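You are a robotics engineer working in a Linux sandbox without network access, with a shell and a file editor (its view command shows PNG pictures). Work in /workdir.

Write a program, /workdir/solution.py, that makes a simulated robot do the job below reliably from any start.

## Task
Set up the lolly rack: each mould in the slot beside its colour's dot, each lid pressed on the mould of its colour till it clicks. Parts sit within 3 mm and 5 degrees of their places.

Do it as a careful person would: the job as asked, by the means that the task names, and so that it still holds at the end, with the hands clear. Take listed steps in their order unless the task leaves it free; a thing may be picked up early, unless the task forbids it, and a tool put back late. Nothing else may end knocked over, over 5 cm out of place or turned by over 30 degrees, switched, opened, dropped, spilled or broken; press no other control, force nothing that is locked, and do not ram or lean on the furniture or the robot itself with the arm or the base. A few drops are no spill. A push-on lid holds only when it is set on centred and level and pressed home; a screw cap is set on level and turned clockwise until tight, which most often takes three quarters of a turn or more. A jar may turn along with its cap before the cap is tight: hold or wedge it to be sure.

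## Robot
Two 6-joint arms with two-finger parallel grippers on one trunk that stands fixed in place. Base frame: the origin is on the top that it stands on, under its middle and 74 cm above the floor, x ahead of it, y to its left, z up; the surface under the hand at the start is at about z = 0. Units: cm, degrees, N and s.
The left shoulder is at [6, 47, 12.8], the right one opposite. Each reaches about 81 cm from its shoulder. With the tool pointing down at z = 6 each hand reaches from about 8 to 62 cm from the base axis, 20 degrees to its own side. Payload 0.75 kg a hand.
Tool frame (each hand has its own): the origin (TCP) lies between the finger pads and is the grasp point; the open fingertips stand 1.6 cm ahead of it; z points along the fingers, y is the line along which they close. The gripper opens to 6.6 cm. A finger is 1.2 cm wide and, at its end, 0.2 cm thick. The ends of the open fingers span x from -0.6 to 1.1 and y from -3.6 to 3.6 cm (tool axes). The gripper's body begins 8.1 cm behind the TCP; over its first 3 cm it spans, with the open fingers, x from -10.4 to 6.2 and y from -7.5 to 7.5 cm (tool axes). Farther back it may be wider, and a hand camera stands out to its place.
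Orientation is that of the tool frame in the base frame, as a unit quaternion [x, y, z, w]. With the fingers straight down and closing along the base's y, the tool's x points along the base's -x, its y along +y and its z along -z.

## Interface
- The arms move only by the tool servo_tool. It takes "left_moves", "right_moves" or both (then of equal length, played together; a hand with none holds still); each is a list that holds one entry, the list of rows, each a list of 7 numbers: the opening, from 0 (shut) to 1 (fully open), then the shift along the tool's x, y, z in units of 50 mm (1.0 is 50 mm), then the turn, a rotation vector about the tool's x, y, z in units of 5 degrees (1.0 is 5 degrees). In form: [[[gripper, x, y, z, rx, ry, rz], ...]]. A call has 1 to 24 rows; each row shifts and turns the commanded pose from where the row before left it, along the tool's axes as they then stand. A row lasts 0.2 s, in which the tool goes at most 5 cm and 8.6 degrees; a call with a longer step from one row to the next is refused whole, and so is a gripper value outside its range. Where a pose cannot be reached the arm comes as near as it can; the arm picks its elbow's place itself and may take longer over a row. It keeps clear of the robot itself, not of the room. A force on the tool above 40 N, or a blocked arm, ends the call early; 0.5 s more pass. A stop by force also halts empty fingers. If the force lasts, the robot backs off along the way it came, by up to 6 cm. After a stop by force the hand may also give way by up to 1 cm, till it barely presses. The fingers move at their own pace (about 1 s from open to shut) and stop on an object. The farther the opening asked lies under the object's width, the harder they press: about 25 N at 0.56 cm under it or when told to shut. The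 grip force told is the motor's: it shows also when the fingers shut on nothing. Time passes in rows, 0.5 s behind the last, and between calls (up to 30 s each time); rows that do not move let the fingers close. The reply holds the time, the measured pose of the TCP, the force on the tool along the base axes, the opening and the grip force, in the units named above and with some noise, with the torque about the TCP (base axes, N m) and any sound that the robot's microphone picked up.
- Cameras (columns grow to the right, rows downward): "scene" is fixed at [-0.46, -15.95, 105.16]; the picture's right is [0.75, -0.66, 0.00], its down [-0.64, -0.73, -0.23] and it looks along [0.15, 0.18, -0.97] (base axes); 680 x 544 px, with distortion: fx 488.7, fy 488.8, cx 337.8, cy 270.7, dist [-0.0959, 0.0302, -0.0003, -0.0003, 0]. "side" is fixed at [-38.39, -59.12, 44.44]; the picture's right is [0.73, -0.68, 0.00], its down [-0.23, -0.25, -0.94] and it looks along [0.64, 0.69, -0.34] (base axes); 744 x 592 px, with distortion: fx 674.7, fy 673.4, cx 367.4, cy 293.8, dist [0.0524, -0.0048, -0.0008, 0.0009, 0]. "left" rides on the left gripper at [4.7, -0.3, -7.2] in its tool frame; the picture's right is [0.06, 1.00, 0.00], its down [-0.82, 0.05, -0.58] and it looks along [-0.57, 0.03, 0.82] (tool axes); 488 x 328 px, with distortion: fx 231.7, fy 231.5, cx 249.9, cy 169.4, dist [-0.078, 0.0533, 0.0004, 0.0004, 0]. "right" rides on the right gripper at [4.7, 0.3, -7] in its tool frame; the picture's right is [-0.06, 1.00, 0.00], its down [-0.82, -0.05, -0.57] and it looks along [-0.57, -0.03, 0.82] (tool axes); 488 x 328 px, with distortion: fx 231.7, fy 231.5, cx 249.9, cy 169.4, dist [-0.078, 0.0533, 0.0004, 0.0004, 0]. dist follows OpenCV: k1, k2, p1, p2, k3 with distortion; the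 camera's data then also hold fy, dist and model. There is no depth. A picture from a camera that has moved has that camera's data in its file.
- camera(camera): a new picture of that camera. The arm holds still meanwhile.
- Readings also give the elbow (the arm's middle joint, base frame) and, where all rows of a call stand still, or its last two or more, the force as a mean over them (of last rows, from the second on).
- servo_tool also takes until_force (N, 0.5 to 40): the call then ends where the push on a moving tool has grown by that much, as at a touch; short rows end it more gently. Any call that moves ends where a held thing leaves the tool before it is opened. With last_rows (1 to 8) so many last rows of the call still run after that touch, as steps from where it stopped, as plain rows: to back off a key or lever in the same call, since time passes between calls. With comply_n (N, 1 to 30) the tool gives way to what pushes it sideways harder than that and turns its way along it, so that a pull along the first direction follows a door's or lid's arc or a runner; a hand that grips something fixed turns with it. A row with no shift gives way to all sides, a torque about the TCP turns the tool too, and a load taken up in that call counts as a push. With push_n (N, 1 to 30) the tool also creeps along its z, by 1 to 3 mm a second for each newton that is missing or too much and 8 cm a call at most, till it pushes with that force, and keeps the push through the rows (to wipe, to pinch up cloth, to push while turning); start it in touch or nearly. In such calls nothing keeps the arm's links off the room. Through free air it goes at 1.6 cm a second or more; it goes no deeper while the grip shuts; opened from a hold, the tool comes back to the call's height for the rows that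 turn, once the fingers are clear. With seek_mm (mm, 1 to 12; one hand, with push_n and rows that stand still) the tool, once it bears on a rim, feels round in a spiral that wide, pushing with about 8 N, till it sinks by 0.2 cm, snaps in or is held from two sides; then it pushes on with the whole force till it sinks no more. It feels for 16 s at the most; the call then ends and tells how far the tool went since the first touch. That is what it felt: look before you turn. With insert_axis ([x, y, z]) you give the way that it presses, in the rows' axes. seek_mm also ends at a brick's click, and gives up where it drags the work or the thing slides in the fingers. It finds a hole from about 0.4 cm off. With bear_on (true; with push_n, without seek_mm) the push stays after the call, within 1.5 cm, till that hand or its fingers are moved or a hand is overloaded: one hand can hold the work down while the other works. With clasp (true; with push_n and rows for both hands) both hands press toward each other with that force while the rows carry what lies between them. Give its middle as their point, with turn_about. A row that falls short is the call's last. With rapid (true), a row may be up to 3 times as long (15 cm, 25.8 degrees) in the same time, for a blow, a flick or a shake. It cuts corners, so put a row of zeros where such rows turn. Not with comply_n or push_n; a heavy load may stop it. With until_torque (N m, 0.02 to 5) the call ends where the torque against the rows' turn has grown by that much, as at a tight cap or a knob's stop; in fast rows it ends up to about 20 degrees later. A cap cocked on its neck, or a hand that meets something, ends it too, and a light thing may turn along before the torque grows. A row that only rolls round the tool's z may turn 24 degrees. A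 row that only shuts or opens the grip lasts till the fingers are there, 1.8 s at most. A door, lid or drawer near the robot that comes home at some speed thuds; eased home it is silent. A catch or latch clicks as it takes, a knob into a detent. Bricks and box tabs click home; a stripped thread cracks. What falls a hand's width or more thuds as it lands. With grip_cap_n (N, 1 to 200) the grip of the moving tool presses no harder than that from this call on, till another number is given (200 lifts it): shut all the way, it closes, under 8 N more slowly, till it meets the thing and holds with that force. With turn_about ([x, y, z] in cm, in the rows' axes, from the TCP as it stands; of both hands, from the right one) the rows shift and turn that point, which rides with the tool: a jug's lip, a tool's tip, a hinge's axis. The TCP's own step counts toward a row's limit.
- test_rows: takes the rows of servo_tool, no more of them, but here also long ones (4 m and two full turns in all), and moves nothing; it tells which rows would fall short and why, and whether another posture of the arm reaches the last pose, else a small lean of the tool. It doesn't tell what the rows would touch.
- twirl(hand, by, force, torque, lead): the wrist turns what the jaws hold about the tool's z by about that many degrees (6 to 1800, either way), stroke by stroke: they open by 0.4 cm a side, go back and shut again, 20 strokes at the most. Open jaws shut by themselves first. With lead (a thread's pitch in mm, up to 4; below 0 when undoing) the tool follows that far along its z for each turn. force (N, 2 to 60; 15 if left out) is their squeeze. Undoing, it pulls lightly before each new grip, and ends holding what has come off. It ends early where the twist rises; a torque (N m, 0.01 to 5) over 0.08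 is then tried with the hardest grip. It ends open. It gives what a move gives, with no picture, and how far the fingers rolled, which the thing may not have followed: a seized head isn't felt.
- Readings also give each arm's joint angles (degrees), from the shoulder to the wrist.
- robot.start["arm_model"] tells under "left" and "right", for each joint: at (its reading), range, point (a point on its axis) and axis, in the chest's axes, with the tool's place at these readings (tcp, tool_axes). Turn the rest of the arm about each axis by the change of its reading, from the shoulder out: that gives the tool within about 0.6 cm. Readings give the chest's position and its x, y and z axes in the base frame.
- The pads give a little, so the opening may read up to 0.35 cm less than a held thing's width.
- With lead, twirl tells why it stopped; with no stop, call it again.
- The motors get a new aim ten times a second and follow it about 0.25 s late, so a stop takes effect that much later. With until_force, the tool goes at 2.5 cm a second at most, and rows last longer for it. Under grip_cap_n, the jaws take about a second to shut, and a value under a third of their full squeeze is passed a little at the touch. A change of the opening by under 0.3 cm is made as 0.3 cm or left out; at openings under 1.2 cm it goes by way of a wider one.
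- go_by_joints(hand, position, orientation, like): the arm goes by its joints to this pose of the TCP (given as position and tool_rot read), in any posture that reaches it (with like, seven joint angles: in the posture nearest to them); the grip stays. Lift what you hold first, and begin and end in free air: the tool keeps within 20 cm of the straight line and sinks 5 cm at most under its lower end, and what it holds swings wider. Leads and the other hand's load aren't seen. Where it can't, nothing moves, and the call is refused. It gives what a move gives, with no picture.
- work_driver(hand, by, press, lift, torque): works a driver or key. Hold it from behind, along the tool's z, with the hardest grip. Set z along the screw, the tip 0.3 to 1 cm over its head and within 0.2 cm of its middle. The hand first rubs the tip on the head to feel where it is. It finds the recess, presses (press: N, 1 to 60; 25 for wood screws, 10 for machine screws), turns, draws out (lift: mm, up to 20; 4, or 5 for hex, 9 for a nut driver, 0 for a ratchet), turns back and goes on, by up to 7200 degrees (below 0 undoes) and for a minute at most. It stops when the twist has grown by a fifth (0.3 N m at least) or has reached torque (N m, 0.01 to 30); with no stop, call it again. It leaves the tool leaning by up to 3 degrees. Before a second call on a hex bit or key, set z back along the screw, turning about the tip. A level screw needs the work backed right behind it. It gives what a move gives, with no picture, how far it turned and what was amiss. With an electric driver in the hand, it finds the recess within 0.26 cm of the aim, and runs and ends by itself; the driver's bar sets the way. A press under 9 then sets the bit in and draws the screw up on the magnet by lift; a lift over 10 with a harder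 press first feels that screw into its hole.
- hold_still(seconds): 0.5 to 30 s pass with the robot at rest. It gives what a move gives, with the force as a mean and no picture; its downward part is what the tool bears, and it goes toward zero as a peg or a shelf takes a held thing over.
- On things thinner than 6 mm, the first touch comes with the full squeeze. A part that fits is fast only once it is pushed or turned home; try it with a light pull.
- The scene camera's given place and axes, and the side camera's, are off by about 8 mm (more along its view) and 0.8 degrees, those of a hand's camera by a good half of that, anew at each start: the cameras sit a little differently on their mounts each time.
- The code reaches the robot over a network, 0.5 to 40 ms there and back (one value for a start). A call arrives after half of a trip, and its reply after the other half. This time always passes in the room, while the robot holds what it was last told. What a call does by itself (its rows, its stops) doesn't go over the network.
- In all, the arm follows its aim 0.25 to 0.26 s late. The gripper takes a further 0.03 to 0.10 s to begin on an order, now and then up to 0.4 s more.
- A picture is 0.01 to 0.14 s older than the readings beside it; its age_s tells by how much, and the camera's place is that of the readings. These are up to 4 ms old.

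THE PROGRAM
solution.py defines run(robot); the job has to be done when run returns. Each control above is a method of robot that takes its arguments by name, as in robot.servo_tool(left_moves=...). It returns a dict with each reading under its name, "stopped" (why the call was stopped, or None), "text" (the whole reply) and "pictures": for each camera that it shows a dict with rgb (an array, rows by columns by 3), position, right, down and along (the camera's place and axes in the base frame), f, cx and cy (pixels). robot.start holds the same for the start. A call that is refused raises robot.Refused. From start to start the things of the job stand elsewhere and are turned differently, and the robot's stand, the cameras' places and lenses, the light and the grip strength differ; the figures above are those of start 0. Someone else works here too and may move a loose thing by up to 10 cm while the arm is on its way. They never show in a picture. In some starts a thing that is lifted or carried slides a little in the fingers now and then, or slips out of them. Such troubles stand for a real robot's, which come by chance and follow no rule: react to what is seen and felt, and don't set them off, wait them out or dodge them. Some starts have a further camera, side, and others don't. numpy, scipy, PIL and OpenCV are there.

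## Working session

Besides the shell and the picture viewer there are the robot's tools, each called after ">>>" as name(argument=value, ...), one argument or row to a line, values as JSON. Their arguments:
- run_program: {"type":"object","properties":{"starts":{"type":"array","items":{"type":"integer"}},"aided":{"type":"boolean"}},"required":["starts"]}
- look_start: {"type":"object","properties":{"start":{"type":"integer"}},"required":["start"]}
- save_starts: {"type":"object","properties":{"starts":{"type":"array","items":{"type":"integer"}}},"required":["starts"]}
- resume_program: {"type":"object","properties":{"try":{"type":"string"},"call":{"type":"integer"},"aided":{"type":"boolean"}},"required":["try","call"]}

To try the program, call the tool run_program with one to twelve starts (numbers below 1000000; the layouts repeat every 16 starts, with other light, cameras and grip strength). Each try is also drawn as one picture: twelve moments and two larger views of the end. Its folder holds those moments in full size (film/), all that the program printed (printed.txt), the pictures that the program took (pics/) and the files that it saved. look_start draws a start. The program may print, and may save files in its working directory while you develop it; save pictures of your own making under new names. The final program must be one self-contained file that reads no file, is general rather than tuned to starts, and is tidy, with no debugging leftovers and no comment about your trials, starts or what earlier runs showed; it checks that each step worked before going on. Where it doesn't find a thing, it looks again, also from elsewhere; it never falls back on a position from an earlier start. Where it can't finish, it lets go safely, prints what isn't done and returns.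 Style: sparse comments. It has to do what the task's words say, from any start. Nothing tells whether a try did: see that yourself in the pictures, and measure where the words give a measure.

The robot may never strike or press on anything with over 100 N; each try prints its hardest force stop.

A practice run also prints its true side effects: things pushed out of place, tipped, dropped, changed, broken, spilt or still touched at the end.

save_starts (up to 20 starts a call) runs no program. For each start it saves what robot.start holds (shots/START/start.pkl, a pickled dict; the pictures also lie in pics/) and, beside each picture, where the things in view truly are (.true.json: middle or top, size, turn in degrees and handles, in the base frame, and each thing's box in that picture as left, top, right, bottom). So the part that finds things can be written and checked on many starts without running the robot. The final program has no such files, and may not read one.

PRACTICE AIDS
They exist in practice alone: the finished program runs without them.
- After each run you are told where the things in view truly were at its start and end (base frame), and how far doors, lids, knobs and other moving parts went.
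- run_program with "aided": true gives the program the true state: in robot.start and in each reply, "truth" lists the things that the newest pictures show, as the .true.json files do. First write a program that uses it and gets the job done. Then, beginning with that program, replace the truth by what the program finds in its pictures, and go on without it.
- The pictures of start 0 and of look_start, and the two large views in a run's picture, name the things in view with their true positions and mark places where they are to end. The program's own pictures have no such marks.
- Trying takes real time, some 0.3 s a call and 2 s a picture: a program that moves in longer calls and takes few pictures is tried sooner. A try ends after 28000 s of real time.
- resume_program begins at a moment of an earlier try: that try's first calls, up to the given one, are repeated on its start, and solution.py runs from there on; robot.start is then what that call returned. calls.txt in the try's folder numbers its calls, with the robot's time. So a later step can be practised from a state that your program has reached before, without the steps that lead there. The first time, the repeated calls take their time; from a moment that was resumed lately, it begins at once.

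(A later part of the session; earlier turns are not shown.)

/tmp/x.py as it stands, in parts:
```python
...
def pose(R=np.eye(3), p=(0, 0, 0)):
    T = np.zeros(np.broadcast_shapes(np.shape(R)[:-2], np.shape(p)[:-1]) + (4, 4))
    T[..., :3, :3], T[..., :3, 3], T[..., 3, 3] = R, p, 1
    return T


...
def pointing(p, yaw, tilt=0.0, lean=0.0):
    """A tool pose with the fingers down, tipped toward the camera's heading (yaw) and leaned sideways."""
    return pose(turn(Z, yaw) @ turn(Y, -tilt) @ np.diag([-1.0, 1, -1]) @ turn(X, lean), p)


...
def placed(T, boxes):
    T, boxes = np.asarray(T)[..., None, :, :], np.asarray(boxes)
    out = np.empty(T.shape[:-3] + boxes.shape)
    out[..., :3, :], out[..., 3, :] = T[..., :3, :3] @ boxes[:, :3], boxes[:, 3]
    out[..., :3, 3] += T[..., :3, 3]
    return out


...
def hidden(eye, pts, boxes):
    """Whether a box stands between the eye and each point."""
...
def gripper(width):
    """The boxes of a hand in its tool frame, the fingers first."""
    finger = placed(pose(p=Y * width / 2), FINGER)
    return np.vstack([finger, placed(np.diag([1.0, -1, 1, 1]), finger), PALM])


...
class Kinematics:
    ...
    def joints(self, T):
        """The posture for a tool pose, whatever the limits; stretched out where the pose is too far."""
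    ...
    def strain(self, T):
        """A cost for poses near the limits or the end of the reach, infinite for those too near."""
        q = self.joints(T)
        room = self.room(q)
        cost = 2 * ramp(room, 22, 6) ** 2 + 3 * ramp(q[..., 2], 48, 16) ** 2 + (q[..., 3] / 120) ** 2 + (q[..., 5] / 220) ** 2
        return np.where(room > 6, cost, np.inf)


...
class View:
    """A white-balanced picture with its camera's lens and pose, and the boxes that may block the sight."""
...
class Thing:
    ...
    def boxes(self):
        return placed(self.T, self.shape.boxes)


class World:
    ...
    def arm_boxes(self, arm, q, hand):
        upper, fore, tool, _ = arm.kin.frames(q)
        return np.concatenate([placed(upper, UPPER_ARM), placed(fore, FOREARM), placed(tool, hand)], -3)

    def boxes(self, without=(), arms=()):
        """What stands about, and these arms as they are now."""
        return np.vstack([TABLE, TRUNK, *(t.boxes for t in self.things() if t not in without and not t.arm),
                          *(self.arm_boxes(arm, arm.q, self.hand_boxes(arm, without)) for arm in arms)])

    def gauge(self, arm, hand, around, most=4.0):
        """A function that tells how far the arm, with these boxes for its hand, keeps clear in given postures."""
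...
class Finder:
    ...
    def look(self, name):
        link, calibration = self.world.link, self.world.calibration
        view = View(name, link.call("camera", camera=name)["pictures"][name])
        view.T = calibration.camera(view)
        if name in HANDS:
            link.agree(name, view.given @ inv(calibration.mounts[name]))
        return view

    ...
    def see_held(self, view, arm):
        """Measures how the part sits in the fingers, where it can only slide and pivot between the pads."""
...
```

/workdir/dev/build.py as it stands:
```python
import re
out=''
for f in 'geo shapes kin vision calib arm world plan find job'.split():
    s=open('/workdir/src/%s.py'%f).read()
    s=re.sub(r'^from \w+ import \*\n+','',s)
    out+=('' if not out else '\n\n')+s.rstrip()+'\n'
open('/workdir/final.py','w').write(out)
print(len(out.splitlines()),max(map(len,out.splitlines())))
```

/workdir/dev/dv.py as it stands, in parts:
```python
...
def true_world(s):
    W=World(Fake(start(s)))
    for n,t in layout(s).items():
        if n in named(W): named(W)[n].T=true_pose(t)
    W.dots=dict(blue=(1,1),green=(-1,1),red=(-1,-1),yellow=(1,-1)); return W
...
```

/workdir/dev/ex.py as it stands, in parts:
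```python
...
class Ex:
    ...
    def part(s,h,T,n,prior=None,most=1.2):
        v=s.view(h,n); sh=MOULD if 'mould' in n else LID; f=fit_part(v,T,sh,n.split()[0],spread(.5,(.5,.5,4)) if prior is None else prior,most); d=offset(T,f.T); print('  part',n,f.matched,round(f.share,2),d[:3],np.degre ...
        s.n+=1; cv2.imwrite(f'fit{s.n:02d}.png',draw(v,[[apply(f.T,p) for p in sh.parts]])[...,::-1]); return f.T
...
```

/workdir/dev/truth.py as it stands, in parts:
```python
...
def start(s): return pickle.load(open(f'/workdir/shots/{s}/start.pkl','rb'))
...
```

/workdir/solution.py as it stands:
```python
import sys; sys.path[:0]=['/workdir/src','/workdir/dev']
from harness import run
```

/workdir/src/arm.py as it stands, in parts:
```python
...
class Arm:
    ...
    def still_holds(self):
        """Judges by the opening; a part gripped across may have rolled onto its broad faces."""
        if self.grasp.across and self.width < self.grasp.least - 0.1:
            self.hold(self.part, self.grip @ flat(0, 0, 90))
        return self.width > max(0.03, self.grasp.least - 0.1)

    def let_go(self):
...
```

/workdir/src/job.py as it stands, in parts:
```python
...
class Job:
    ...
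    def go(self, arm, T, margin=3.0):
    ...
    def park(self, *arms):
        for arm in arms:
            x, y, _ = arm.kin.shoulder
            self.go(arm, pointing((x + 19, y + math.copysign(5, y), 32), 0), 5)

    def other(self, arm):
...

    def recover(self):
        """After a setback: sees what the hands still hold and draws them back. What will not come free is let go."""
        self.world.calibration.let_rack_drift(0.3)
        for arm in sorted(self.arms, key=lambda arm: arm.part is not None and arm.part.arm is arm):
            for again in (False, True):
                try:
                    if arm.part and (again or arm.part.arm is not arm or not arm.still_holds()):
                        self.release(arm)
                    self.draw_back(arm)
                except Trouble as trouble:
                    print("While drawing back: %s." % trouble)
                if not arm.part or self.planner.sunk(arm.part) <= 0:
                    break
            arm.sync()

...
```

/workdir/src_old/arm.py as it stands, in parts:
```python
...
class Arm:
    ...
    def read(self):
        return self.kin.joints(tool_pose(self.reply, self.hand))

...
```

View /workdir/dev/a.png

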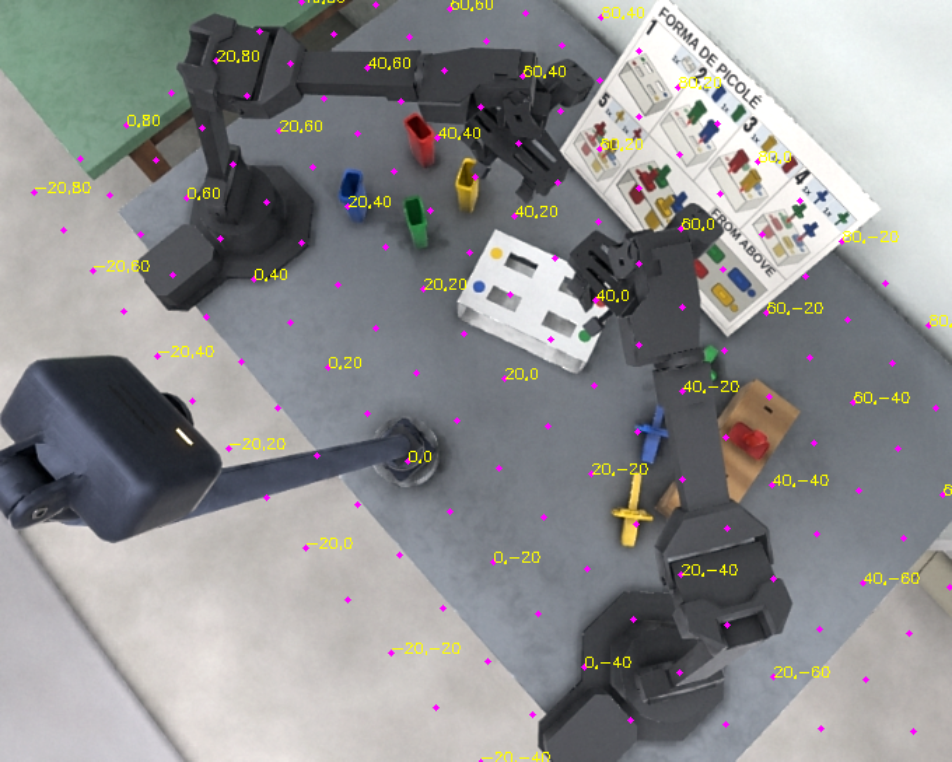

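```bash
cd /workdir && grep -c "shut 0.00" runs/0[23]*/printed.txt | grep -v ":0" | head -5; grep -B2 -A2 "shut 0.00" runs/027_start139/printed.txt | cut -c1-140 | head -8; python3 - <<'E'
def sub(path,a,b):
    s=open(path).read()
    assert s.count(a)==1,(path,a,s.count(a))
    open(path,'w').write(s.replace(a,b))
sub('src/arm.py','''        return self.width > max(0.03, self.grasp.least - 0.1)
''','''        return self.width > self.grasp.least - 0.1
''')
sub('src/job.py','arm.part.arm is not arm or not arm.still_holds()):','arm.part.arm is not arm or self.lost_load(arm)):')
sub('src/job.py','''    def recover(self):
''','''    def lost_load(self, arm):
        """Judges by the camera where the opening is too small to tell."""
        return not arm.still_holds() or (arm.width < 0.06 and self.finder.see_held(self.finder.look(arm.hand), arm) < 0.2)

    def recover(self):
''')
E
cat dev/stub_shaken.py
```

```text
runs/020_start80/printed.txt:2
runs/020_start81/printed.txt:2
runs/020_start82/printed.txt:2
runs/020_start83/printed.txt:2
runs/020_start84/printed.txt:2
[124 226s] plan yellow mould fit
[125 231s] FAKE drop yellow mould at [36.18  3.44 24.88]
[127 233s]    shut 0.00
Setback with the yellow mould: fake drop.
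[135 244s]    rack scene True share 1.00 n 199 moved [-0.03 -0.01  0.1   0.07 -0.08  0.  ]
--
[150 270s]    !!MOVED red lid [33.5, -19.4, 1.8] -> [33.3, -20.7, 1.8] 160.0 103
[150 270s]    !!MOVED yellow lid [24.7, -17.0, 1.8] -> [23.4, -17.7, 1.8] -115.0 103
import sys; sys.path[:0]=['/workdir/src','/workdir/dev']
from shaken import run
```

```bash
cd /workdir && python3 - <<'E'
def sub(path,a,b):
    s=open(path).read()
    assert s.count(a)==1,(path,a,s.count(a))
    open(path,'w').write(s.replace(a,b))
sub('src/job.py','''        for arm in arms:
            x, y, _ = arm.kin.shoulder
            self.go(arm, pointing((x + 19, y + math.copysign(5, y), 32), 0), 5)
''','''        """Moves arms out of the way; one with a load stays lower and farther from the table's edge."""
        for arm in arms:
            x, y, _ = arm.kin.shoulder
            self.go(arm, pointing((x + 21, y, 28) if arm.part else (x + 19, y + math.copysign(5, y), 32), 0), 5)
''')
E
python3 - <<'E'
import sys; sys.path[:0]=['/workdir/dev','/workdir/src']
from dv import *
for s in (0,4,8,9,14):
    W=true_world(s)
    for arm in W.arms.values():
        x,y,_=arm.kin.shoulder
        for p in ((x+21,y,28),(x+19,y+math.copysign(5,y),32)):
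            T=pointing(p,0); q=arm.kin.joints(T)
            hand=np.vstack([gripper(2.6),placed(inv(GRASPS[MOULD][0].T) if 0 else pose(np.diag([-1.,1,-1]),(0,0,0.1)),MOULD.boxes)])
            v=View('scene',start(s)['pictures']['scene'])
            pts=np.array([t.middle for t in W.parts if t.T is not None])
            print(s,arm.hand,np.round(p),'strain %.2f'%arm.kin.strain(T),'free %.1f'%W.gauge(arm,hand,W.boxes(),8)(q),'hides',hidden(v.eye,pts,W.arm_boxes(arm,q,hand)).sum())
E
```

```text
0 left [27. 47. 28.] strain 0.00 free 8.0 hides 0
0 left [25. 52. 32.] strain 0.21 free 6.9 hides 0
0 right [ 27. -47.  28.] strain 0.00 free 8.0 hides 0
0 right [ 25. -52.  32.] strain 0.21 free 6.9 hides 0
4 left [27. 47. 28.] strain 0.00 free 8.0 hides 1
4 left [25. 52. 32.] strain 0.21 free 6.9 hides 1
4 right [ 27. -47.  28.] strain 0.00 free 8.0 hides 0
4 right [ 25. -52.  32.] strain 0.21 free 6.9 hides 0
8 left [27. 47. 28.] strain 0.00 free 8.0 hides 0
8 left [25. 52. 32.] strain 0.21 free 6.9 hides 0
8 right [ 27. -47.  28.] strain 0.00 free 7.0 hides 0
8 right [ 25. -52.  32.] strain 0.21 free 6.9 hides 0
9 left [27. 47. 28.] strain 0.00 free 8.0 hides 1
9 left [25. 52. 32.] strain 0.21 free 6.9 hides 0
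9 right [ 27. -47.  28.] strain 0.00 free 8.0 hides 0
9 right [ 25. -52.  32.] strain 0.21 free 6.9 hides 0
14 left [27. 47. 28.] strain 0.00 free 8.0 hides 0
14 left [25. 52. 32.] strain 0.21 free 6.9 hides 0
14 right [ 27. -47.  28.] strain 0.00 free 6.9 hides 0
14 right [ 25. -52.  32.] strain 0.21 free 6.9 hides 0
```

```bash
cd /workdir && python3 dev/build.py && cp final.py solution.py && cp final.py dev/final_v035.py && python3 -c "import solution" && diff dev/final_v028.py solution.py
```

```text
2011 134
399a400,408
> def colour_cast(rgb, usual=None):
>     """How grey looks in a picture: like most of it, or like most of what is near the camera's usual grey."""
>     some = rgb[::4, ::4].reshape(-1, 3)
>     some = some[(some.max(1) > 45) & (some.max(1) < 245)]
>     if usual is not None:
>         some = some[np.ptp(some / usual, axis=1) < 0.3 * (some / usual).max(1)]
>     return np.median(some / some.mean(1, keepdims=True), axis=0) if len(some) > 200 else np.ones(3) if usual is None else usual
> 
> 
403c412
<     def __init__(self, name, data):
---
>     def __init__(self, name, data, usual_cast=None):
407,410c416,417
<         some = rgb[::4, ::4].reshape(-1, 3)
<         grey = some[(some.max(1) > 45) & (some.max(1) < 245) & (np.ptp(some, axis=1) < 0.3 * some.max(1))]
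<         if len(grey) > 200:
<             rgb /= np.median(grey / grey.mean(1, keepdims=True), axis=0) ** np.float32(0.7)
---
>         self.cast = colour_cast(rgb, usual_cast)
>         rgb /= self.cast / np.clip(self.cast, 0.92, 1.08) ** 0.3  # a little of it is the things' own
896a904,909
>     def still_holds(self):
>         """Judges by the opening; a part gripped across may have rolled onto its broad faces."""
>         if self.grasp.across and self.width < self.grasp.least - 0.1:
>             self.hold(self.part, self.grip @ flat(0, 0, 90))
>         return self.width > self.grasp.least - 0.1
> 
943a957
>         self.casts = {name: View(name, data).cast for name, data in robot.start["pictures"].items()}
1285c1299
<         view = View(name, link.call("camera", camera=name)["pictures"][name])
---
>         view = View(name, link.call("camera", camera=name)["pictures"][name], self.world.casts[name])
1596a1611
>         """Moves arms out of the way; one with a load stays lower and farther from the table's edge."""
1599c1614
<             self.go(arm, pointing((x + 19, y + math.copysign(5, y), 32), 0), 5)
---
>             self.go(arm, pointing((x + 21, y, 28) if arm.part else (x + 19, y + math.copysign(5, y), 32), 0), 5)
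1706,1707c1721,1724
<     def check_grip(self, arm, view=None):
<         if self.finder.see_held(view or self.finder.look(arm.hand), arm) < 0.4:
---
>     def check_grip(self, arm, view=None, least=0.4):
>         if not arm.still_holds():
>             raise Trouble("it has left the fingers")
>         if self.finder.see_held(view or self.finder.look(arm.hand), arm) < least:
1741c1758
<         self.check_grip(giver)
---
>         self.check_grip(giver, least=0.2)  # the taker's camera sees it better
1884a1902,1905
>     def lost_load(self, arm):
>         """Judges by the camera where the opening is too small to tell."""
>         return not arm.still_holds() or (arm.width < 0.06 and self.finder.see_held(self.finder.look(arm.hand), arm) < 0.2)
> 
1891c1912
<                     if arm.part and (again or arm.part.arm is not arm or arm.width < max(0.03, arm.grasp.least - 0.1)):
---
>                     if arm.part and (again or arm.part.arm is not arm or self.lost_load(arm)):
```

>>> run_program(
  starts=[400,401,402,403,404,405,406,407,408,409,410,411],
)

```text
start 400: the program ran to its end; ended at 600 s after 383 calls; force stops 0; side effects: none; picture: runs/035_start400/film.png
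truly, at the start (base frame, cm): lolly rack middle [30.2, 3.4, 4.1], turned 112.0 degrees; red mould middle [35.2, 36.5, 4.4], turned 84.0 degrees; yellow mould middle [35.4, 25.1, 4.4], turned 31.0 degrees; green mould middle [25.0, 25.8, 4.4], turned -119.0 degrees; blue mould middle [20.7, 36.1, 4.4], turned 38.0 degrees; red lid middle [37.4, -32.8, 6.8], turned -81.0 degrees; yellow lid middle [19.3, -28.9, 1.8], turned -50.0 degrees; green lid middle [41.5, -20.7, 1.8], turned 96.0 degrees; blue lid middle [30.6, -22.6, 1.8], turned -57.0 degrees; lid holder middle [34.4, -33.3, 3.4], turned -81.0 degrees; leaflet middle [61.1, -0.1, 13.3], turned -94.0 degrees
truly, at the end (base frame, cm): lolly rack middle [30.2, 3.4, 4.1], turned 112.0 degrees; red mould middle [34.7, 0.3, 5.0], turned 111.0 degrees; yellow mould middle [31.4, 8.7, 5.0], turned -69.0 degrees; green mould middle [29.1, -1.8, 5.0], turned -68.0 degrees; blue mould middle [25.8, 6.6, 5.0], turned -68.0 degrees; red lid middle [34.7, 0.3, 8.9], turned -69.0 degrees; yellow lid middle [31.4, 8.7, 8.9], turned 112.0 degrees; green lid middle [29.1, -1.8, 8.9], turned 112.0 degrees; blue lid middle [25.8, 6.6, 8.9], turned 112.0 degrees; lid holder middle [34.4, -33.3, 3.4], turned -81.0 degrees
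The blue mould is in place.
The green mould is in place.
The yellow mould is in place.
The red mould is in place.
The blue lid is in place.
The green lid is in place.
The yellow lid is in place.
The red lid is in place.
The rack is set up.

start 401: the program ran to its end; ended at 715 s after 437 calls; force stops 0; side effects: none; picture: runs/035_start401/film.png
truly, at the start (base frame, cm): lolly rack middle [25.5, -3.8, 4.1], turned -13.0 degrees; red mould middle [20.8, 26.6, 4.4], turned -155.0 degrees; yellow mould middle [36.2, 24.5, 4.4], turned 92.0 degrees; green mould middle [16.4, 20.2, 4.4], turned 165.0 degrees; blue mould middle [20.1, 39.1, 4.4], turned 50.0 degrees; red lid middle [42.4, -31.0, 6.8], turned -81.0 degrees; yellow lid middle [24.1, -37.7, 1.8], turned 149.0 degrees; green lid middle [48.7, -37.8, 1.8], turned -92.0 degrees; blue lid middle [35.0, -24.6, 1.8], turned 72.0 degrees; leaflet middle [52.1, 7.0, 13.3], turned -84.0 degrees; lid holder middle [39.5, -31.5, 3.4], turned -81.0 degrees
truly, at the end (base frame, cm): lolly rack middle [25.5, -3.7, 4.1], turned -13.0 degrees; red mould middle [20.4, -5.7, 5.0], turned -13.0 degrees; yellow mould middle [29.2, -7.7, 5.0], turned -13.0 degrees; green mould middle [21.8, 0.3, 5.0], turned 167.0 degrees; blue mould middle [30.5, -1.7, 5.0], turned 167.0 degrees; red lid middle [20.4, -5.7, 8.9], turned 167.0 degrees; yellow lid middle [29.2, -7.7, 8.9], turned 167.0 degrees; green lid middle [21.8, 0.3, 8.9], turned 166.0 degrees; blue lid middle [30.5, -1.7, 8.9], turned 167.0 degrees; lid holder middle [39.4, -31.5, 3.4], turned -81.0 degrees
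The blue mould is in place.
The green mould is in place.
The yellow mould is in place.
The red mould is in place.
The blue lid is in place.
The green lid is in place.
The yellow lid is in place.
The red lid is in place.
The rack is set up.

start 402: the program ran to its end; ended at 708 s after 432 calls; force stops 0; side effects: none; picture: runs/035_start402/film.png
truly, at the start (base frame, cm): lolly rack middle [30.3, 4.5, 4.1], turned 33.0 degrees; red mould middle [32.4, 43.0, 4.4], turned -154.0 degrees; yellow mould middle [39.1, 25.1, 4.4], turned -94.0 degrees; green mould middle [8.6, 8.5, 4.4], turned 0.0 degrees; blue mould middle [29.1, 22.9, 4.4], turned 54.0 degrees; red lid middle [35.4, -42.6, 1.8], turned -112.0 degrees; yellow lid middle [26.7, -16.3, 1.8], turned 28.0 degrees; green lid middle [47.0, -30.6, 1.8], turned 34.0 degrees; blue lid middle [22.8, -48.3, 1.8], turned -17.0 degrees; leaflet middle [57.0, -4.4, 13.3], turned -92.0 degrees; lid holder middle [29.3, -34.7, 3.4], turned -92.0 degrees
truly, at the end (base frame, cm): lolly rack middle [30.3, 4.6, 4.1], turned 33.0 degrees; red mould middle [28.1, -0.3, 5.0], turned -147.0 degrees; yellow mould middle [35.6, 4.5, 5.0], turned 33.0 degrees; green mould middle [24.8, 4.7, 5.0], turned -147.0 degrees; blue mould middle [32.4, 9.5, 5.0], turned -147.0 degrees; red lid middle [28.1, -0.3, 8.9], turned -148.0 degrees; yellow lid middle [35.6, 4.5, 8.9], turned 33.0 degrees; green lid middle [24.8, 4.7, 8.9], turned 33.0 degrees; blue lid middle [32.4, 9.5, 8.9], turned -147.0 degrees; lid holder middle [29.3, -34.7, 3.4], turned -92.0 degrees
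The blue mould is in place.
The green mould is in place.
The yellow mould is in place.
The red mould is in place.
The blue lid is in place.
The green lid is in place.
The yellow lid is in place.
The red lid is in place.
The rack is set up.

start 403: the program ran to its end; ended at 618 s after 392 calls; force stops 0; side effects: none; picture: runs/035_start403/film.png
truly, at the start (base frame, cm): lolly rack middle [24.0, 5.9, 4.1], turned -103.0 degrees; red mould middle [28.3, 36.0, 4.4], turned -100.0 degrees; yellow mould middle [31.1, 24.1, 4.4], turned -26.0 degrees; green mould middle [22.5, 25.4, 4.4], turned -98.0 degrees; blue mould middle [20.2, 34.2, 4.4], turned 100.0 degrees; red lid middle [15.8, -26.1, 6.8], turned -89.0 degrees; yellow lid middle [18.9, -11.9, 1.8], turned 107.0 degrees; green lid middle [29.7, -20.4, 1.8], turned -108.0 degrees; blue lid middle [9.8, -26.2, 6.8], turned -89.0 degrees; leaflet middle [50.3, 9.1, 13.3], turned -81.0 degrees; lid holder middle [12.8, -26.1, 3.4], turned -89.0 degrees
truly, at the end (base frame, cm): lolly rack middle [24.0, 6.0, 4.1], turned -103.0 degrees; red mould middle [22.0, 11.0, 5.0], turned -103.0 degrees; yellow mould middle [20.0, 2.4, 5.0], turned -103.0 degrees; green mould middle [27.9, 9.7, 5.0], turned -104.0 degrees; blue mould middle [25.9, 0.9, 5.0], turned 77.0 degrees; red lid middle [22.0, 11.0, 8.9], turned 77.0 degrees; yellow lid middle [20.0, 2.4, 8.9], turned 77.0 degrees; green lid middle [27.9, 9.7, 8.9], turned 77.0 degrees; blue lid middle [25.9, 0.9, 8.9], turned -103.0 degrees; lid holder middle [12.8, -26.1, 3.4], turned -89.0 degrees
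The blue mould is in place.
The green mould is in place.
The yellow mould is in place.
The red mould is in place.
The blue lid is in place.
The green lid is in place.
The yellow lid is in place.
The red lid is in place.
The rack is set up.

start 404: the program ran to its end; ended at 953 s after 601 calls; force stops 0; side effects: none; picture: runs/035_start404/film.png
truly, at the start (base frame, cm): lolly rack middle [32.8, 3.6, 4.1], turned -141.0 degrees; red mould middle [35.0, 33.7, 4.4], turned -118.0 degrees; yellow mould middle [42.6, 23.5, 4.4], turned 52.0 degrees; green mould middle [18.7, 25.3, 4.4], turned 129.0 degrees; blue mould middle [24.8, 49.0, 4.4], turned -40.0 degrees; red lid middle [35.5, -21.1, 1.8], turned -137.0 degrees; yellow lid middle [13.7, -29.6, 1.8], turned -142.0 degrees; green lid middle [41.3, -28.4, 1.8], turned 170.0 degrees; blue lid middle [26.9, -18.0, 1.8], turned 55.0 degrees; lid holder middle [25.7, -25.7, 3.4], turned -110.0 degrees; leaflet middle [59.9, 10.8, 13.3], turned -90.0 degrees
truly, at the end (base frame, cm): lolly rack middle [32.8, 3.6, 4.1], turned -142.0 degrees; red mould middle [34.4, 8.7, 5.0], turned 38.0 degrees; yellow mould middle [27.4, 3.2, 5.0], turned -142.0 degrees; green mould middle [38.2, 4.1, 5.0], turned 38.0 degrees; blue mould middle [31.1, -1.5, 5.0], turned 38.0 degrees; red lid middle [34.4, 8.7, 8.9], turned -142.0 degrees; yellow lid middle [27.4, 3.2, 8.9], turned 38.0 degrees; green lid middle [38.2, 4.1, 8.9], turned 37.0 degrees; blue lid middle [31.1, -1.5, 8.9], turned 38.0 degrees; lid holder middle [25.7, -25.7, 3.4], turned -110.0 degrees
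Setback with the blue mould: the left arm was stopped: stopped in row 3 (left hand): the held thing left the tool; the commanded pose is now the measured one.
The blue mould is in place.
The green mould is in place.
The yellow mould is in place.
The red mould is in place.
The blue lid is in place.
The green lid is in place.
Setback with the yellow lid: the right arm was stopped: stopped in row 12 (right hand): the held thing left the tool; the commanded pose is now the measured one.
The yellow lid is in place.
The red lid is in place.
The rack is set up.

start 405: the program ran to its end; ended at 873 s after 551 calls; force stops 0; side effects: none; picture: runs/035_start405/film.png
truly, at the start (base frame, cm): lolly rack middle [29.1, -4.2, 4.1], turned 112.0 degrees; red mould middle [29.3, 31.9, 4.4], turned -31.0 degrees; yellow mould middle [36.0, 14.4, 4.4], turned 177.0 degrees; green mould middle [8.3, 10.4, 4.4], turned -130.0 degrees; blue mould middle [26.1, 43.4, 4.4], turned -33.0 degrees; red lid middle [32.1, -23.4, 1.8], turned -63.0 degrees; yellow lid middle [18.1, -23.1, 1.8], turned -66.0 degrees; green lid middle [44.8, -39.9, 1.8], turned 174.0 degrees; blue lid middle [24.9, -45.1, 1.8], turned -120.0 degrees; lid holder middle [27.2, -31.0, 3.4], turned -93.0 degrees; leaflet middle [52.8, -7.4, 13.3], turned -92.0 degrees
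truly, at the end (base frame, cm): lolly rack middle [28.9, -3.8, 4.1], turned 112.0 degrees; red mould middle [33.4, -6.8, 5.0], turned -68.0 degrees; yellow mould middle [30.0, 1.5, 5.0], turned 112.0 degrees; green mould middle [27.8, -9.1, 5.0], turned -68.0 degrees; blue mould middle [24.5, -0.8, 5.0], turned -68.0 degrees; red lid middle [33.4, -6.8, 8.9], turned -68.0 degrees; yellow lid middle [30.0, 1.5, 8.9], turned 112.0 degrees; green lid middle [27.8, -9.1, 8.9], turned 113.0 degrees; blue lid middle [24.5, -0.8, 8.9], turned 113.0 degrees; lid holder middle [27.2, -31.0, 3.4], turned -93.0 degrees
The blue mould is in place.
The green mould is in place.
The yellow mould is in place.
The red mould is in place.
The blue lid is in place.
The green lid is in place.
The yellow lid is in place.
The red lid is in place.
The rack is set up.

start 406: the program ran to its end; ended at 954 s after 612 calls; force stops 0; side effects: none; picture: runs/035_start406/film.png
truly, at the start (base frame, cm): lolly rack middle [21.0, -6.9, 4.1], turned 8.0 degrees; red mould middle [34.6, 39.8, 4.4], turned -38.0 degrees; yellow mould middle [46.0, 10.8, 4.4], turned -87.0 degrees; green mould middle [23.0, 10.5, 4.4], turned -61.0 degrees; blue mould middle [33.2, 16.4, 4.4], turned -94.0 degrees; red lid middle [30.2, -35.8, 1.8], turned -101.0 degrees; yellow lid middle [14.3, -20.5, 1.8], turned -49.0 degrees; green lid middle [39.7, -33.6, 1.8], turned -35.0 degrees; blue lid middle [24.7, -19.5, 1.8], turned 49.0 degrees; lid holder middle [27.8, -28.7, 3.4], turned -78.0 degrees; leaflet middle [62.8, -4.5, 13.3], turned -90.0 degrees
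truly, at the end (base frame, cm): lolly rack middle [20.8, -6.3, 4.1], turned 6.0 degrees; red mould middle [16.5, -9.7, 5.0], turned -174.0 degrees; yellow mould middle [25.5, -8.7, 5.0], turned -174.0 degrees; green mould middle [16.1, -3.8, 5.0], turned 6.0 degrees; blue mould middle [24.8, -2.8, 5.0], turned -174.0 degrees; red lid middle [16.5, -9.7, 8.9], turned 4.0 degrees; yellow lid middle [25.5, -8.7, 8.9], turned -173.0 degrees; green lid middle [16.1, -3.8, 8.9], turned -174.0 degrees; blue lid middle [24.8, -2.8, 8.9], turned 4.0 degrees; lid holder middle [27.8, -28.7, 3.4], turned -78.0 degrees
The blue mould is in place.
The green mould is in place.
The yellow mould is in place.
The red mould is in place.
The blue lid is in place.
The green lid is in place.
The yellow lid is in place.
Setback with the red lid: it does not line up with its seat.
The red lid is in place.
The rack is set up.

start 407: the program ran to its end; ended at 661 s after 417 calls; force stops 0; side effects: none; picture: runs/035_start407/film.png
truly, at the start (base frame, cm): lolly rack middle [25.5, 6.8, 4.1], turned -102.0 degrees; red mould middle [42.0, 27.6, 4.4], turned -79.0 degrees; yellow mould middle [35.5, 34.0, 4.4], turned -104.0 degrees; green mould middle [30.0, 26.0, 4.4], turned -161.0 degrees; blue mould middle [20.4, 34.4, 4.4], turned -49.0 degrees; red lid middle [42.6, -16.4, 1.8], turned -122.0 degrees; yellow lid middle [22.9, -18.7, 1.8], turned 115.0 degrees; green lid middle [46.5, -7.3, 1.8], turned -120.0 degrees; blue lid middle [30.7, -19.3, 1.8], turned 85.0 degrees; lid holder middle [37.9, -25.9, 3.4], turned -82.0 degrees; leaflet middle [60.3, 8.5, 13.3], turned -82.0 degrees
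truly, at the end (base frame, cm): lolly rack middle [25.5, 6.8, 4.1], turned -102.0 degrees; red mould middle [23.4, 11.8, 5.0], turned -102.0 degrees; yellow mould middle [21.6, 3.1, 5.0], turned -103.0 degrees; green mould middle [29.3, 10.6, 5.0], turned 78.0 degrees; blue mould middle [27.4, 1.8, 5.0], turned -102.0 degrees; red lid middle [23.4, 11.8, 8.9], turned 78.0 degrees; yellow lid middle [21.6, 3.1, 8.9], turned 78.0 degrees; green lid middle [29.3, 10.6, 8.9], turned 78.0 degrees; blue lid middle [27.4, 1.8, 8.9], turned -101.0 degrees; lid holder middle [37.9, -25.9, 3.4], turned -82.0 degrees
The blue mould is in place.
The green mould is in place.
The yellow mould is in place.
The red mould is in place.
There is no way to bring the blue lid home for now.
The green lid is in place.
The yellow lid is in place.
The red lid is in place.
Setback with the blue lid: it was lost from sight.
The blue lid is in place.
The rack is set up.

start 408: the program ran to its end; ended at 715 s after 461 calls; force stops 0; side effects: none; picture: runs/035_start408/film.png
truly, at the start (base frame, cm): lolly rack middle [24.1, -10.9, 4.1], turned 175.0 degrees; red mould middle [35.4, 28.2, 4.4], turned -172.0 degrees; yellow mould middle [26.5, 9.2, 4.4], turned 36.0 degrees; green mould middle [15.3, 9.2, 4.4], turned 180.0 degrees; blue mould middle [36.9, 17.0, 4.4], turned -89.0 degrees; red lid middle [38.9, -28.8, 1.8], turned 26.0 degrees; yellow lid middle [26.6, -46.5, 6.6], turned -168.0 degrees; green lid middle [55.2, -42.9, 1.8], turned -25.0 degrees; blue lid middle [33.2, -39.3, 6.7], turned 52.0 degrees; lid holder middle [39.5, -43.6, 3.4], turned -86.0 degrees
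truly, at the end (base frame, cm): lolly rack middle [24.0, -10.6, 4.1], turned 174.0 degrees; red mould middle [28.7, -8.1, 5.0], turned -6.0 degrees; yellow mould middle [19.8, -7.2, 5.0], turned 174.0 degrees; green mould middle [28.1, -14.0, 5.0], turned 174.0 degrees; blue mould middle [19.1, -13.1, 5.0], turned -6.0 degrees; red lid middle [28.7, -8.1, 8.9], turned -6.0 degrees; yellow lid middle [19.8, -7.2, 8.9], turned 174.0 degrees; green lid middle [28.1, -14.0, 8.9], turned -6.0 degrees; blue lid middle [19.1, -13.1, 8.9], turned -6.0 degrees; lid holder middle [39.5, -43.6, 3.4], turned -86.0 degrees
The blue mould is in place.
Setback with the green mould: the right arm was stopped: stopped in row 5 (right hand): the held thing left the tool; the commanded pose is now the measured one.
The green mould is in place.
The yellow mould is in place.
The red mould is in place.
The blue lid is in place.
The green lid is in place.
The yellow lid is in place.
The red lid is in place.
The rack is set up.

start 409: the program ran to its end; ended at 667 s after 427 calls; force stops 0; side effects: none; picture: runs/035_start409/film.png
truly, at the start (base frame, cm): lolly rack middle [25.6, 17.6, 4.1], turned -15.0 degrees; red mould middle [52.4, 37.6, 4.4], turned 139.0 degrees; yellow mould middle [26.8, 33.7, 4.4], turned 30.0 degrees; green mould middle [16.1, 31.2, 4.4], turned 140.0 degrees; blue mould middle [32.1, 54.2, 4.4], turned -108.0 degrees; red lid middle [23.9, -7.9, 1.8], turned 26.0 degrees; yellow lid middle [25.1, -35.8, 1.8], turned -90.0 degrees; green lid middle [38.9, -25.0, 6.7], turned -139.0 degrees; blue lid middle [19.0, -20.5, 1.8], turned -89.0 degrees; lid holder middle [26.6, -26.3, 3.4], turned -62.0 degrees; leaflet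 middle [58.4, 4.1, 13.3], turned -100.0 degrees
truly, at the end (base frame, cm): lolly rack middle [25.6, 17.6, 4.1], turned -15.0 degrees; red mould middle [20.4, 15.9, 5.0], turned 165.0 degrees; yellow mould middle [29.1, 13.6, 5.0], turned -15.0 degrees; green mould middle [22.1, 21.7, 5.0], turned 165.0 degrees; blue mould middle [30.7, 19.4, 5.0], turned 165.0 degrees; red lid middle [20.4, 15.9, 8.9], turned -15.0 degrees; yellow lid middle [29.1, 13.6, 8.9], turned -15.0 degrees; green lid middle [22.1, 21.7, 8.9], turned -15.0 degrees; blue lid middle [30.7, 19.4, 8.9], turned 165.0 degrees; lid holder middle [26.6, -26.2, 3.4], turned -62.0 degrees
The blue mould is in place.
The green mould is in place.
The yellow mould is in place.
The red mould is in place.
The blue lid is in place.
The green lid is in place.
The yellow lid is in place.
The red lid is in place.
The rack is set up.

start 410: the program ran to its end; ended at 670 s after 429 calls; force stops 0; side effects: none; picture: runs/035_start410/film.png
truly, at the start (base frame, cm): lolly rack middle [25.4, 2.6, 4.1], turned -30.0 degrees; red mould middle [27.8, 31.8, 4.4], turned -58.0 degrees; yellow mould middle [37.0, 21.7, 4.4], turned -89.0 degrees; green mould middle [28.8, 19.8, 4.4], turned -178.0 degrees; blue mould middle [19.5, 31.2, 4.4], turned -164.0 degrees; red lid middle [39.4, -23.6, 6.6], turned -76.0 degrees; yellow lid middle [16.7, -30.4, 1.8], turned -149.0 degrees; green lid middle [39.5, -36.6, 1.8], turned 51.0 degrees; blue lid middle [32.1, -22.1, 6.7], turned -142.0 degrees; lid holder middle [30.9, -26.7, 3.4], turned -104.0 degrees; leaflet middle [55.2, 15.8, 13.3], turned -96.0 degrees
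truly, at the end (base frame, cm): lolly rack middle [25.3, 2.6, 4.1], turned -30.0 degrees; red mould middle [19.8, 2.2, 5.0], turned -30.0 degrees; yellow mould middle [27.6, -2.3, 5.0], turned -30.0 degrees; green mould middle [22.9, 7.3, 5.0], turned 150.0 degrees; blue mould middle [30.8, 2.9, 5.0], turned 150.0 degrees; red lid middle [19.8, 2.2, 8.9], turned -31.0 degrees; yellow lid middle [27.6, -2.3, 8.9], turned 151.0 degrees; green lid middle [22.9, 7.3, 8.9], turned 151.0 degrees; blue lid middle [30.8, 2.9, 8.9], turned 150.0 degrees; lid holder middle [30.9, -26.8, 3.4], turned -105.0 degrees
The blue mould is in place.
The green mould is in place.
The yellow mould is in place.
The red mould is in place.
The blue lid is in place.
The green lid is in place.
The yellow lid is in place.
The red lid is in place.
The rack is set up.

start 411: the program ran to its end; ended at 734 s after 479 calls; force stops 0; side effects: none; picture: runs/035_start411/film.png
truly, at the start (base frame, cm): lolly rack middle [28.1, 1.9, 4.1], turned -16.0 degrees; red mould middle [41.2, 45.5, 4.4], turned -52.0 degrees; yellow mould middle [48.2, 24.6, 4.4], turned 63.0 degrees; green mould middle [31.1, 19.6, 4.4], turned -173.0 degrees; blue mould middle [23.7, 31.6, 4.4], turned 95.0 degrees; red lid middle [33.5, -19.4, 1.8], turned 138.0 degrees; yellow lid middle [24.7, -17.0, 1.8], turned -85.0 degrees; green lid middle [49.0, -27.5, 1.8], turned 163.0 degrees; blue lid middle [31.3, -32.9, 6.8], turned -90.0 degrees; lid holder middle [34.3, -32.8, 3.4], turned -90.0 degrees; leaflet middle [60.9, -1.7, 13.3], turned -90.0 degrees
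truly, at the end (base frame, cm): lolly rack middle [28.1, 1.9, 4.1], turned -16.0 degrees; red mould middle [22.9, 0.2, 5.0], turned -16.0 degrees; yellow mould middle [31.7, -2.2, 5.0], turned -16.0 degrees; green mould middle [24.4, 5.9, 5.0], turned 164.0 degrees; blue mould middle [33.1, 3.5, 5.0], turned 164.0 degrees; red lid middle [22.9, 0.2, 8.9], turned 165.0 degrees; yellow lid middle [31.7, -2.2, 8.9], turned -16.0 degrees; green lid middle [24.4, 5.9, 8.9], turned 164.0 degrees; blue lid middle [33.1, 3.5, 8.9], turned -15.0 degrees; lid holder middle [34.2, -32.9, 3.4], turned -90.0 degrees
The blue mould is in place.
The green mould is in place.
The yellow mould is in place.
The red mould is in place.
The blue lid is in place.
The green lid is in place.
The yellow lid is in place.
The red lid is in place.
The rack is set up.
```

```bash
cd /workdir && cmp solution.py final.py && cmp solution.py runs/035_start400/solution.py && echo same && cat > dev/measure.py <<'E'
import sys,math
# start: rack x y yaw | red, yellow, green, blue mould x y yaw | their lids' yaws (lid x, y equal the mould's, z 8.9)
SL=[(-4.5,-3),(4.5,-3),(-4.5,3),(4.5,3)]
half=lambda a:abs((a+90)%180-90)
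for l in sys.stdin:
    v=list(map(float,l.split()))
    s,(x,y,a),m,ly=int(v[0]),v[1:4],v[4:16],v[16:20]
    c,n=math.cos(math.radians(a)),math.sin(math.radians(a))
    d=[math.hypot(m[3*i]-x-c*u+n*w,m[3*i+1]-y-n*u-c*w)*10 for i,(u,w) in enumerate(SL)]
    print(s,'worst %.1f mm'%max(d),'mould %d deg'%max(half(m[3*i+2]-a) for i in range(4)),'lid %d deg'%max(half(ly[i]-m[3*i+2]) for i in range(4)))
E
python3 dev/measure.py <<'E'
400 30.2 3.4 112 34.7 0.3 111 31.4 8.7 -69 29.1 -1.8 -68 25.8 6.6 -68 -69 112 112 112
401 25.5 -3.7 -13 20.4 -5.7 -13 29.2 -7.7 -13 21.8 0.3 167 30.5 -1.7 167 167 167 166 167
402 30.3 4.6 33 28.1 -0.3 -147 35.6 4.5 33 24.8 4.7 -147 32.4 9.5 -147 -148 33 33 -147
403 24.0 6.0 -103 22.0 11.0 -103 20.0 2.4 -103 27.9 9.7 -104 25.9 0.9 77 77 77 77 -103
404 32.8 3.6 -142 34.4 8.7 38 27.4 3.2 -142 38.2 4.1 38 31.1 -1.5 38 -142 38 37 38
405 28.9 -3.8 112 33.4 -6.8 -68 30.0 1.5 112 27.8 -9.1 -68 24.5 -0.8 -68 -68 112 113 113
406 20.8 -6.3 6 16.5 -9.7 -174 25.5 -8.7 -174 16.1 -3.8 6 24.8 -2.8 -174 4 -173 -174 4
407 25.5 6.8 -102 23.4 11.8 -102 21.6 3.1 -103 29.3 10.6 78 27.4 1.8 -102 78 78 78 -101
408 24.0 -10.6 174 28.7 -8.1 -6 19.8 -7.2 174 28.1 -14.0 174 19.1 -13.1 -6 -6 174 -6 -6
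409 25.6 17.6 -15 20.4 15.9 165 29.1 13.6 -15 22.1 21.7 165 30.7 19.4 165 -15 -15 -15 165
410 25.3 2.6 -30 19.8 2.2 -30 27.6 -2.3 -30 22.9 7.3 150 30.8 2.9 150 -31 151 151 150
411 28.1 1.9 -16 22.9 0.2 -16 31.7 -2.2 -16 24.4 5.9 164 33.1 3.5 164 165 -16 164 -15
E
```

```text
same
400 worst 1.7 mm mould 1 deg lid 1 deg
401 worst 1.1 mm mould 0 deg lid 1 deg
402 worst 1.1 mm mould 0 deg lid 1 deg
403 worst 1.3 mm mould 1 deg lid 1 deg
404 worst 1.0 mm mould 0 deg lid 1 deg
405 worst 0.8 mm mould 0 deg lid 1 deg
406 worst 1.7 mm mould 0 deg lid 2 deg
407 worst 1.0 mm mould 1 deg lid 1 deg
408 worst 1.1 mm mould 0 deg lid 0 deg
409 worst 0.9 mm mould 0 deg lid 0 deg
410 worst 1.5 mm mould 0 deg lid 1 deg
411 worst 2.4 mm mould 0 deg lid 1 deg
```

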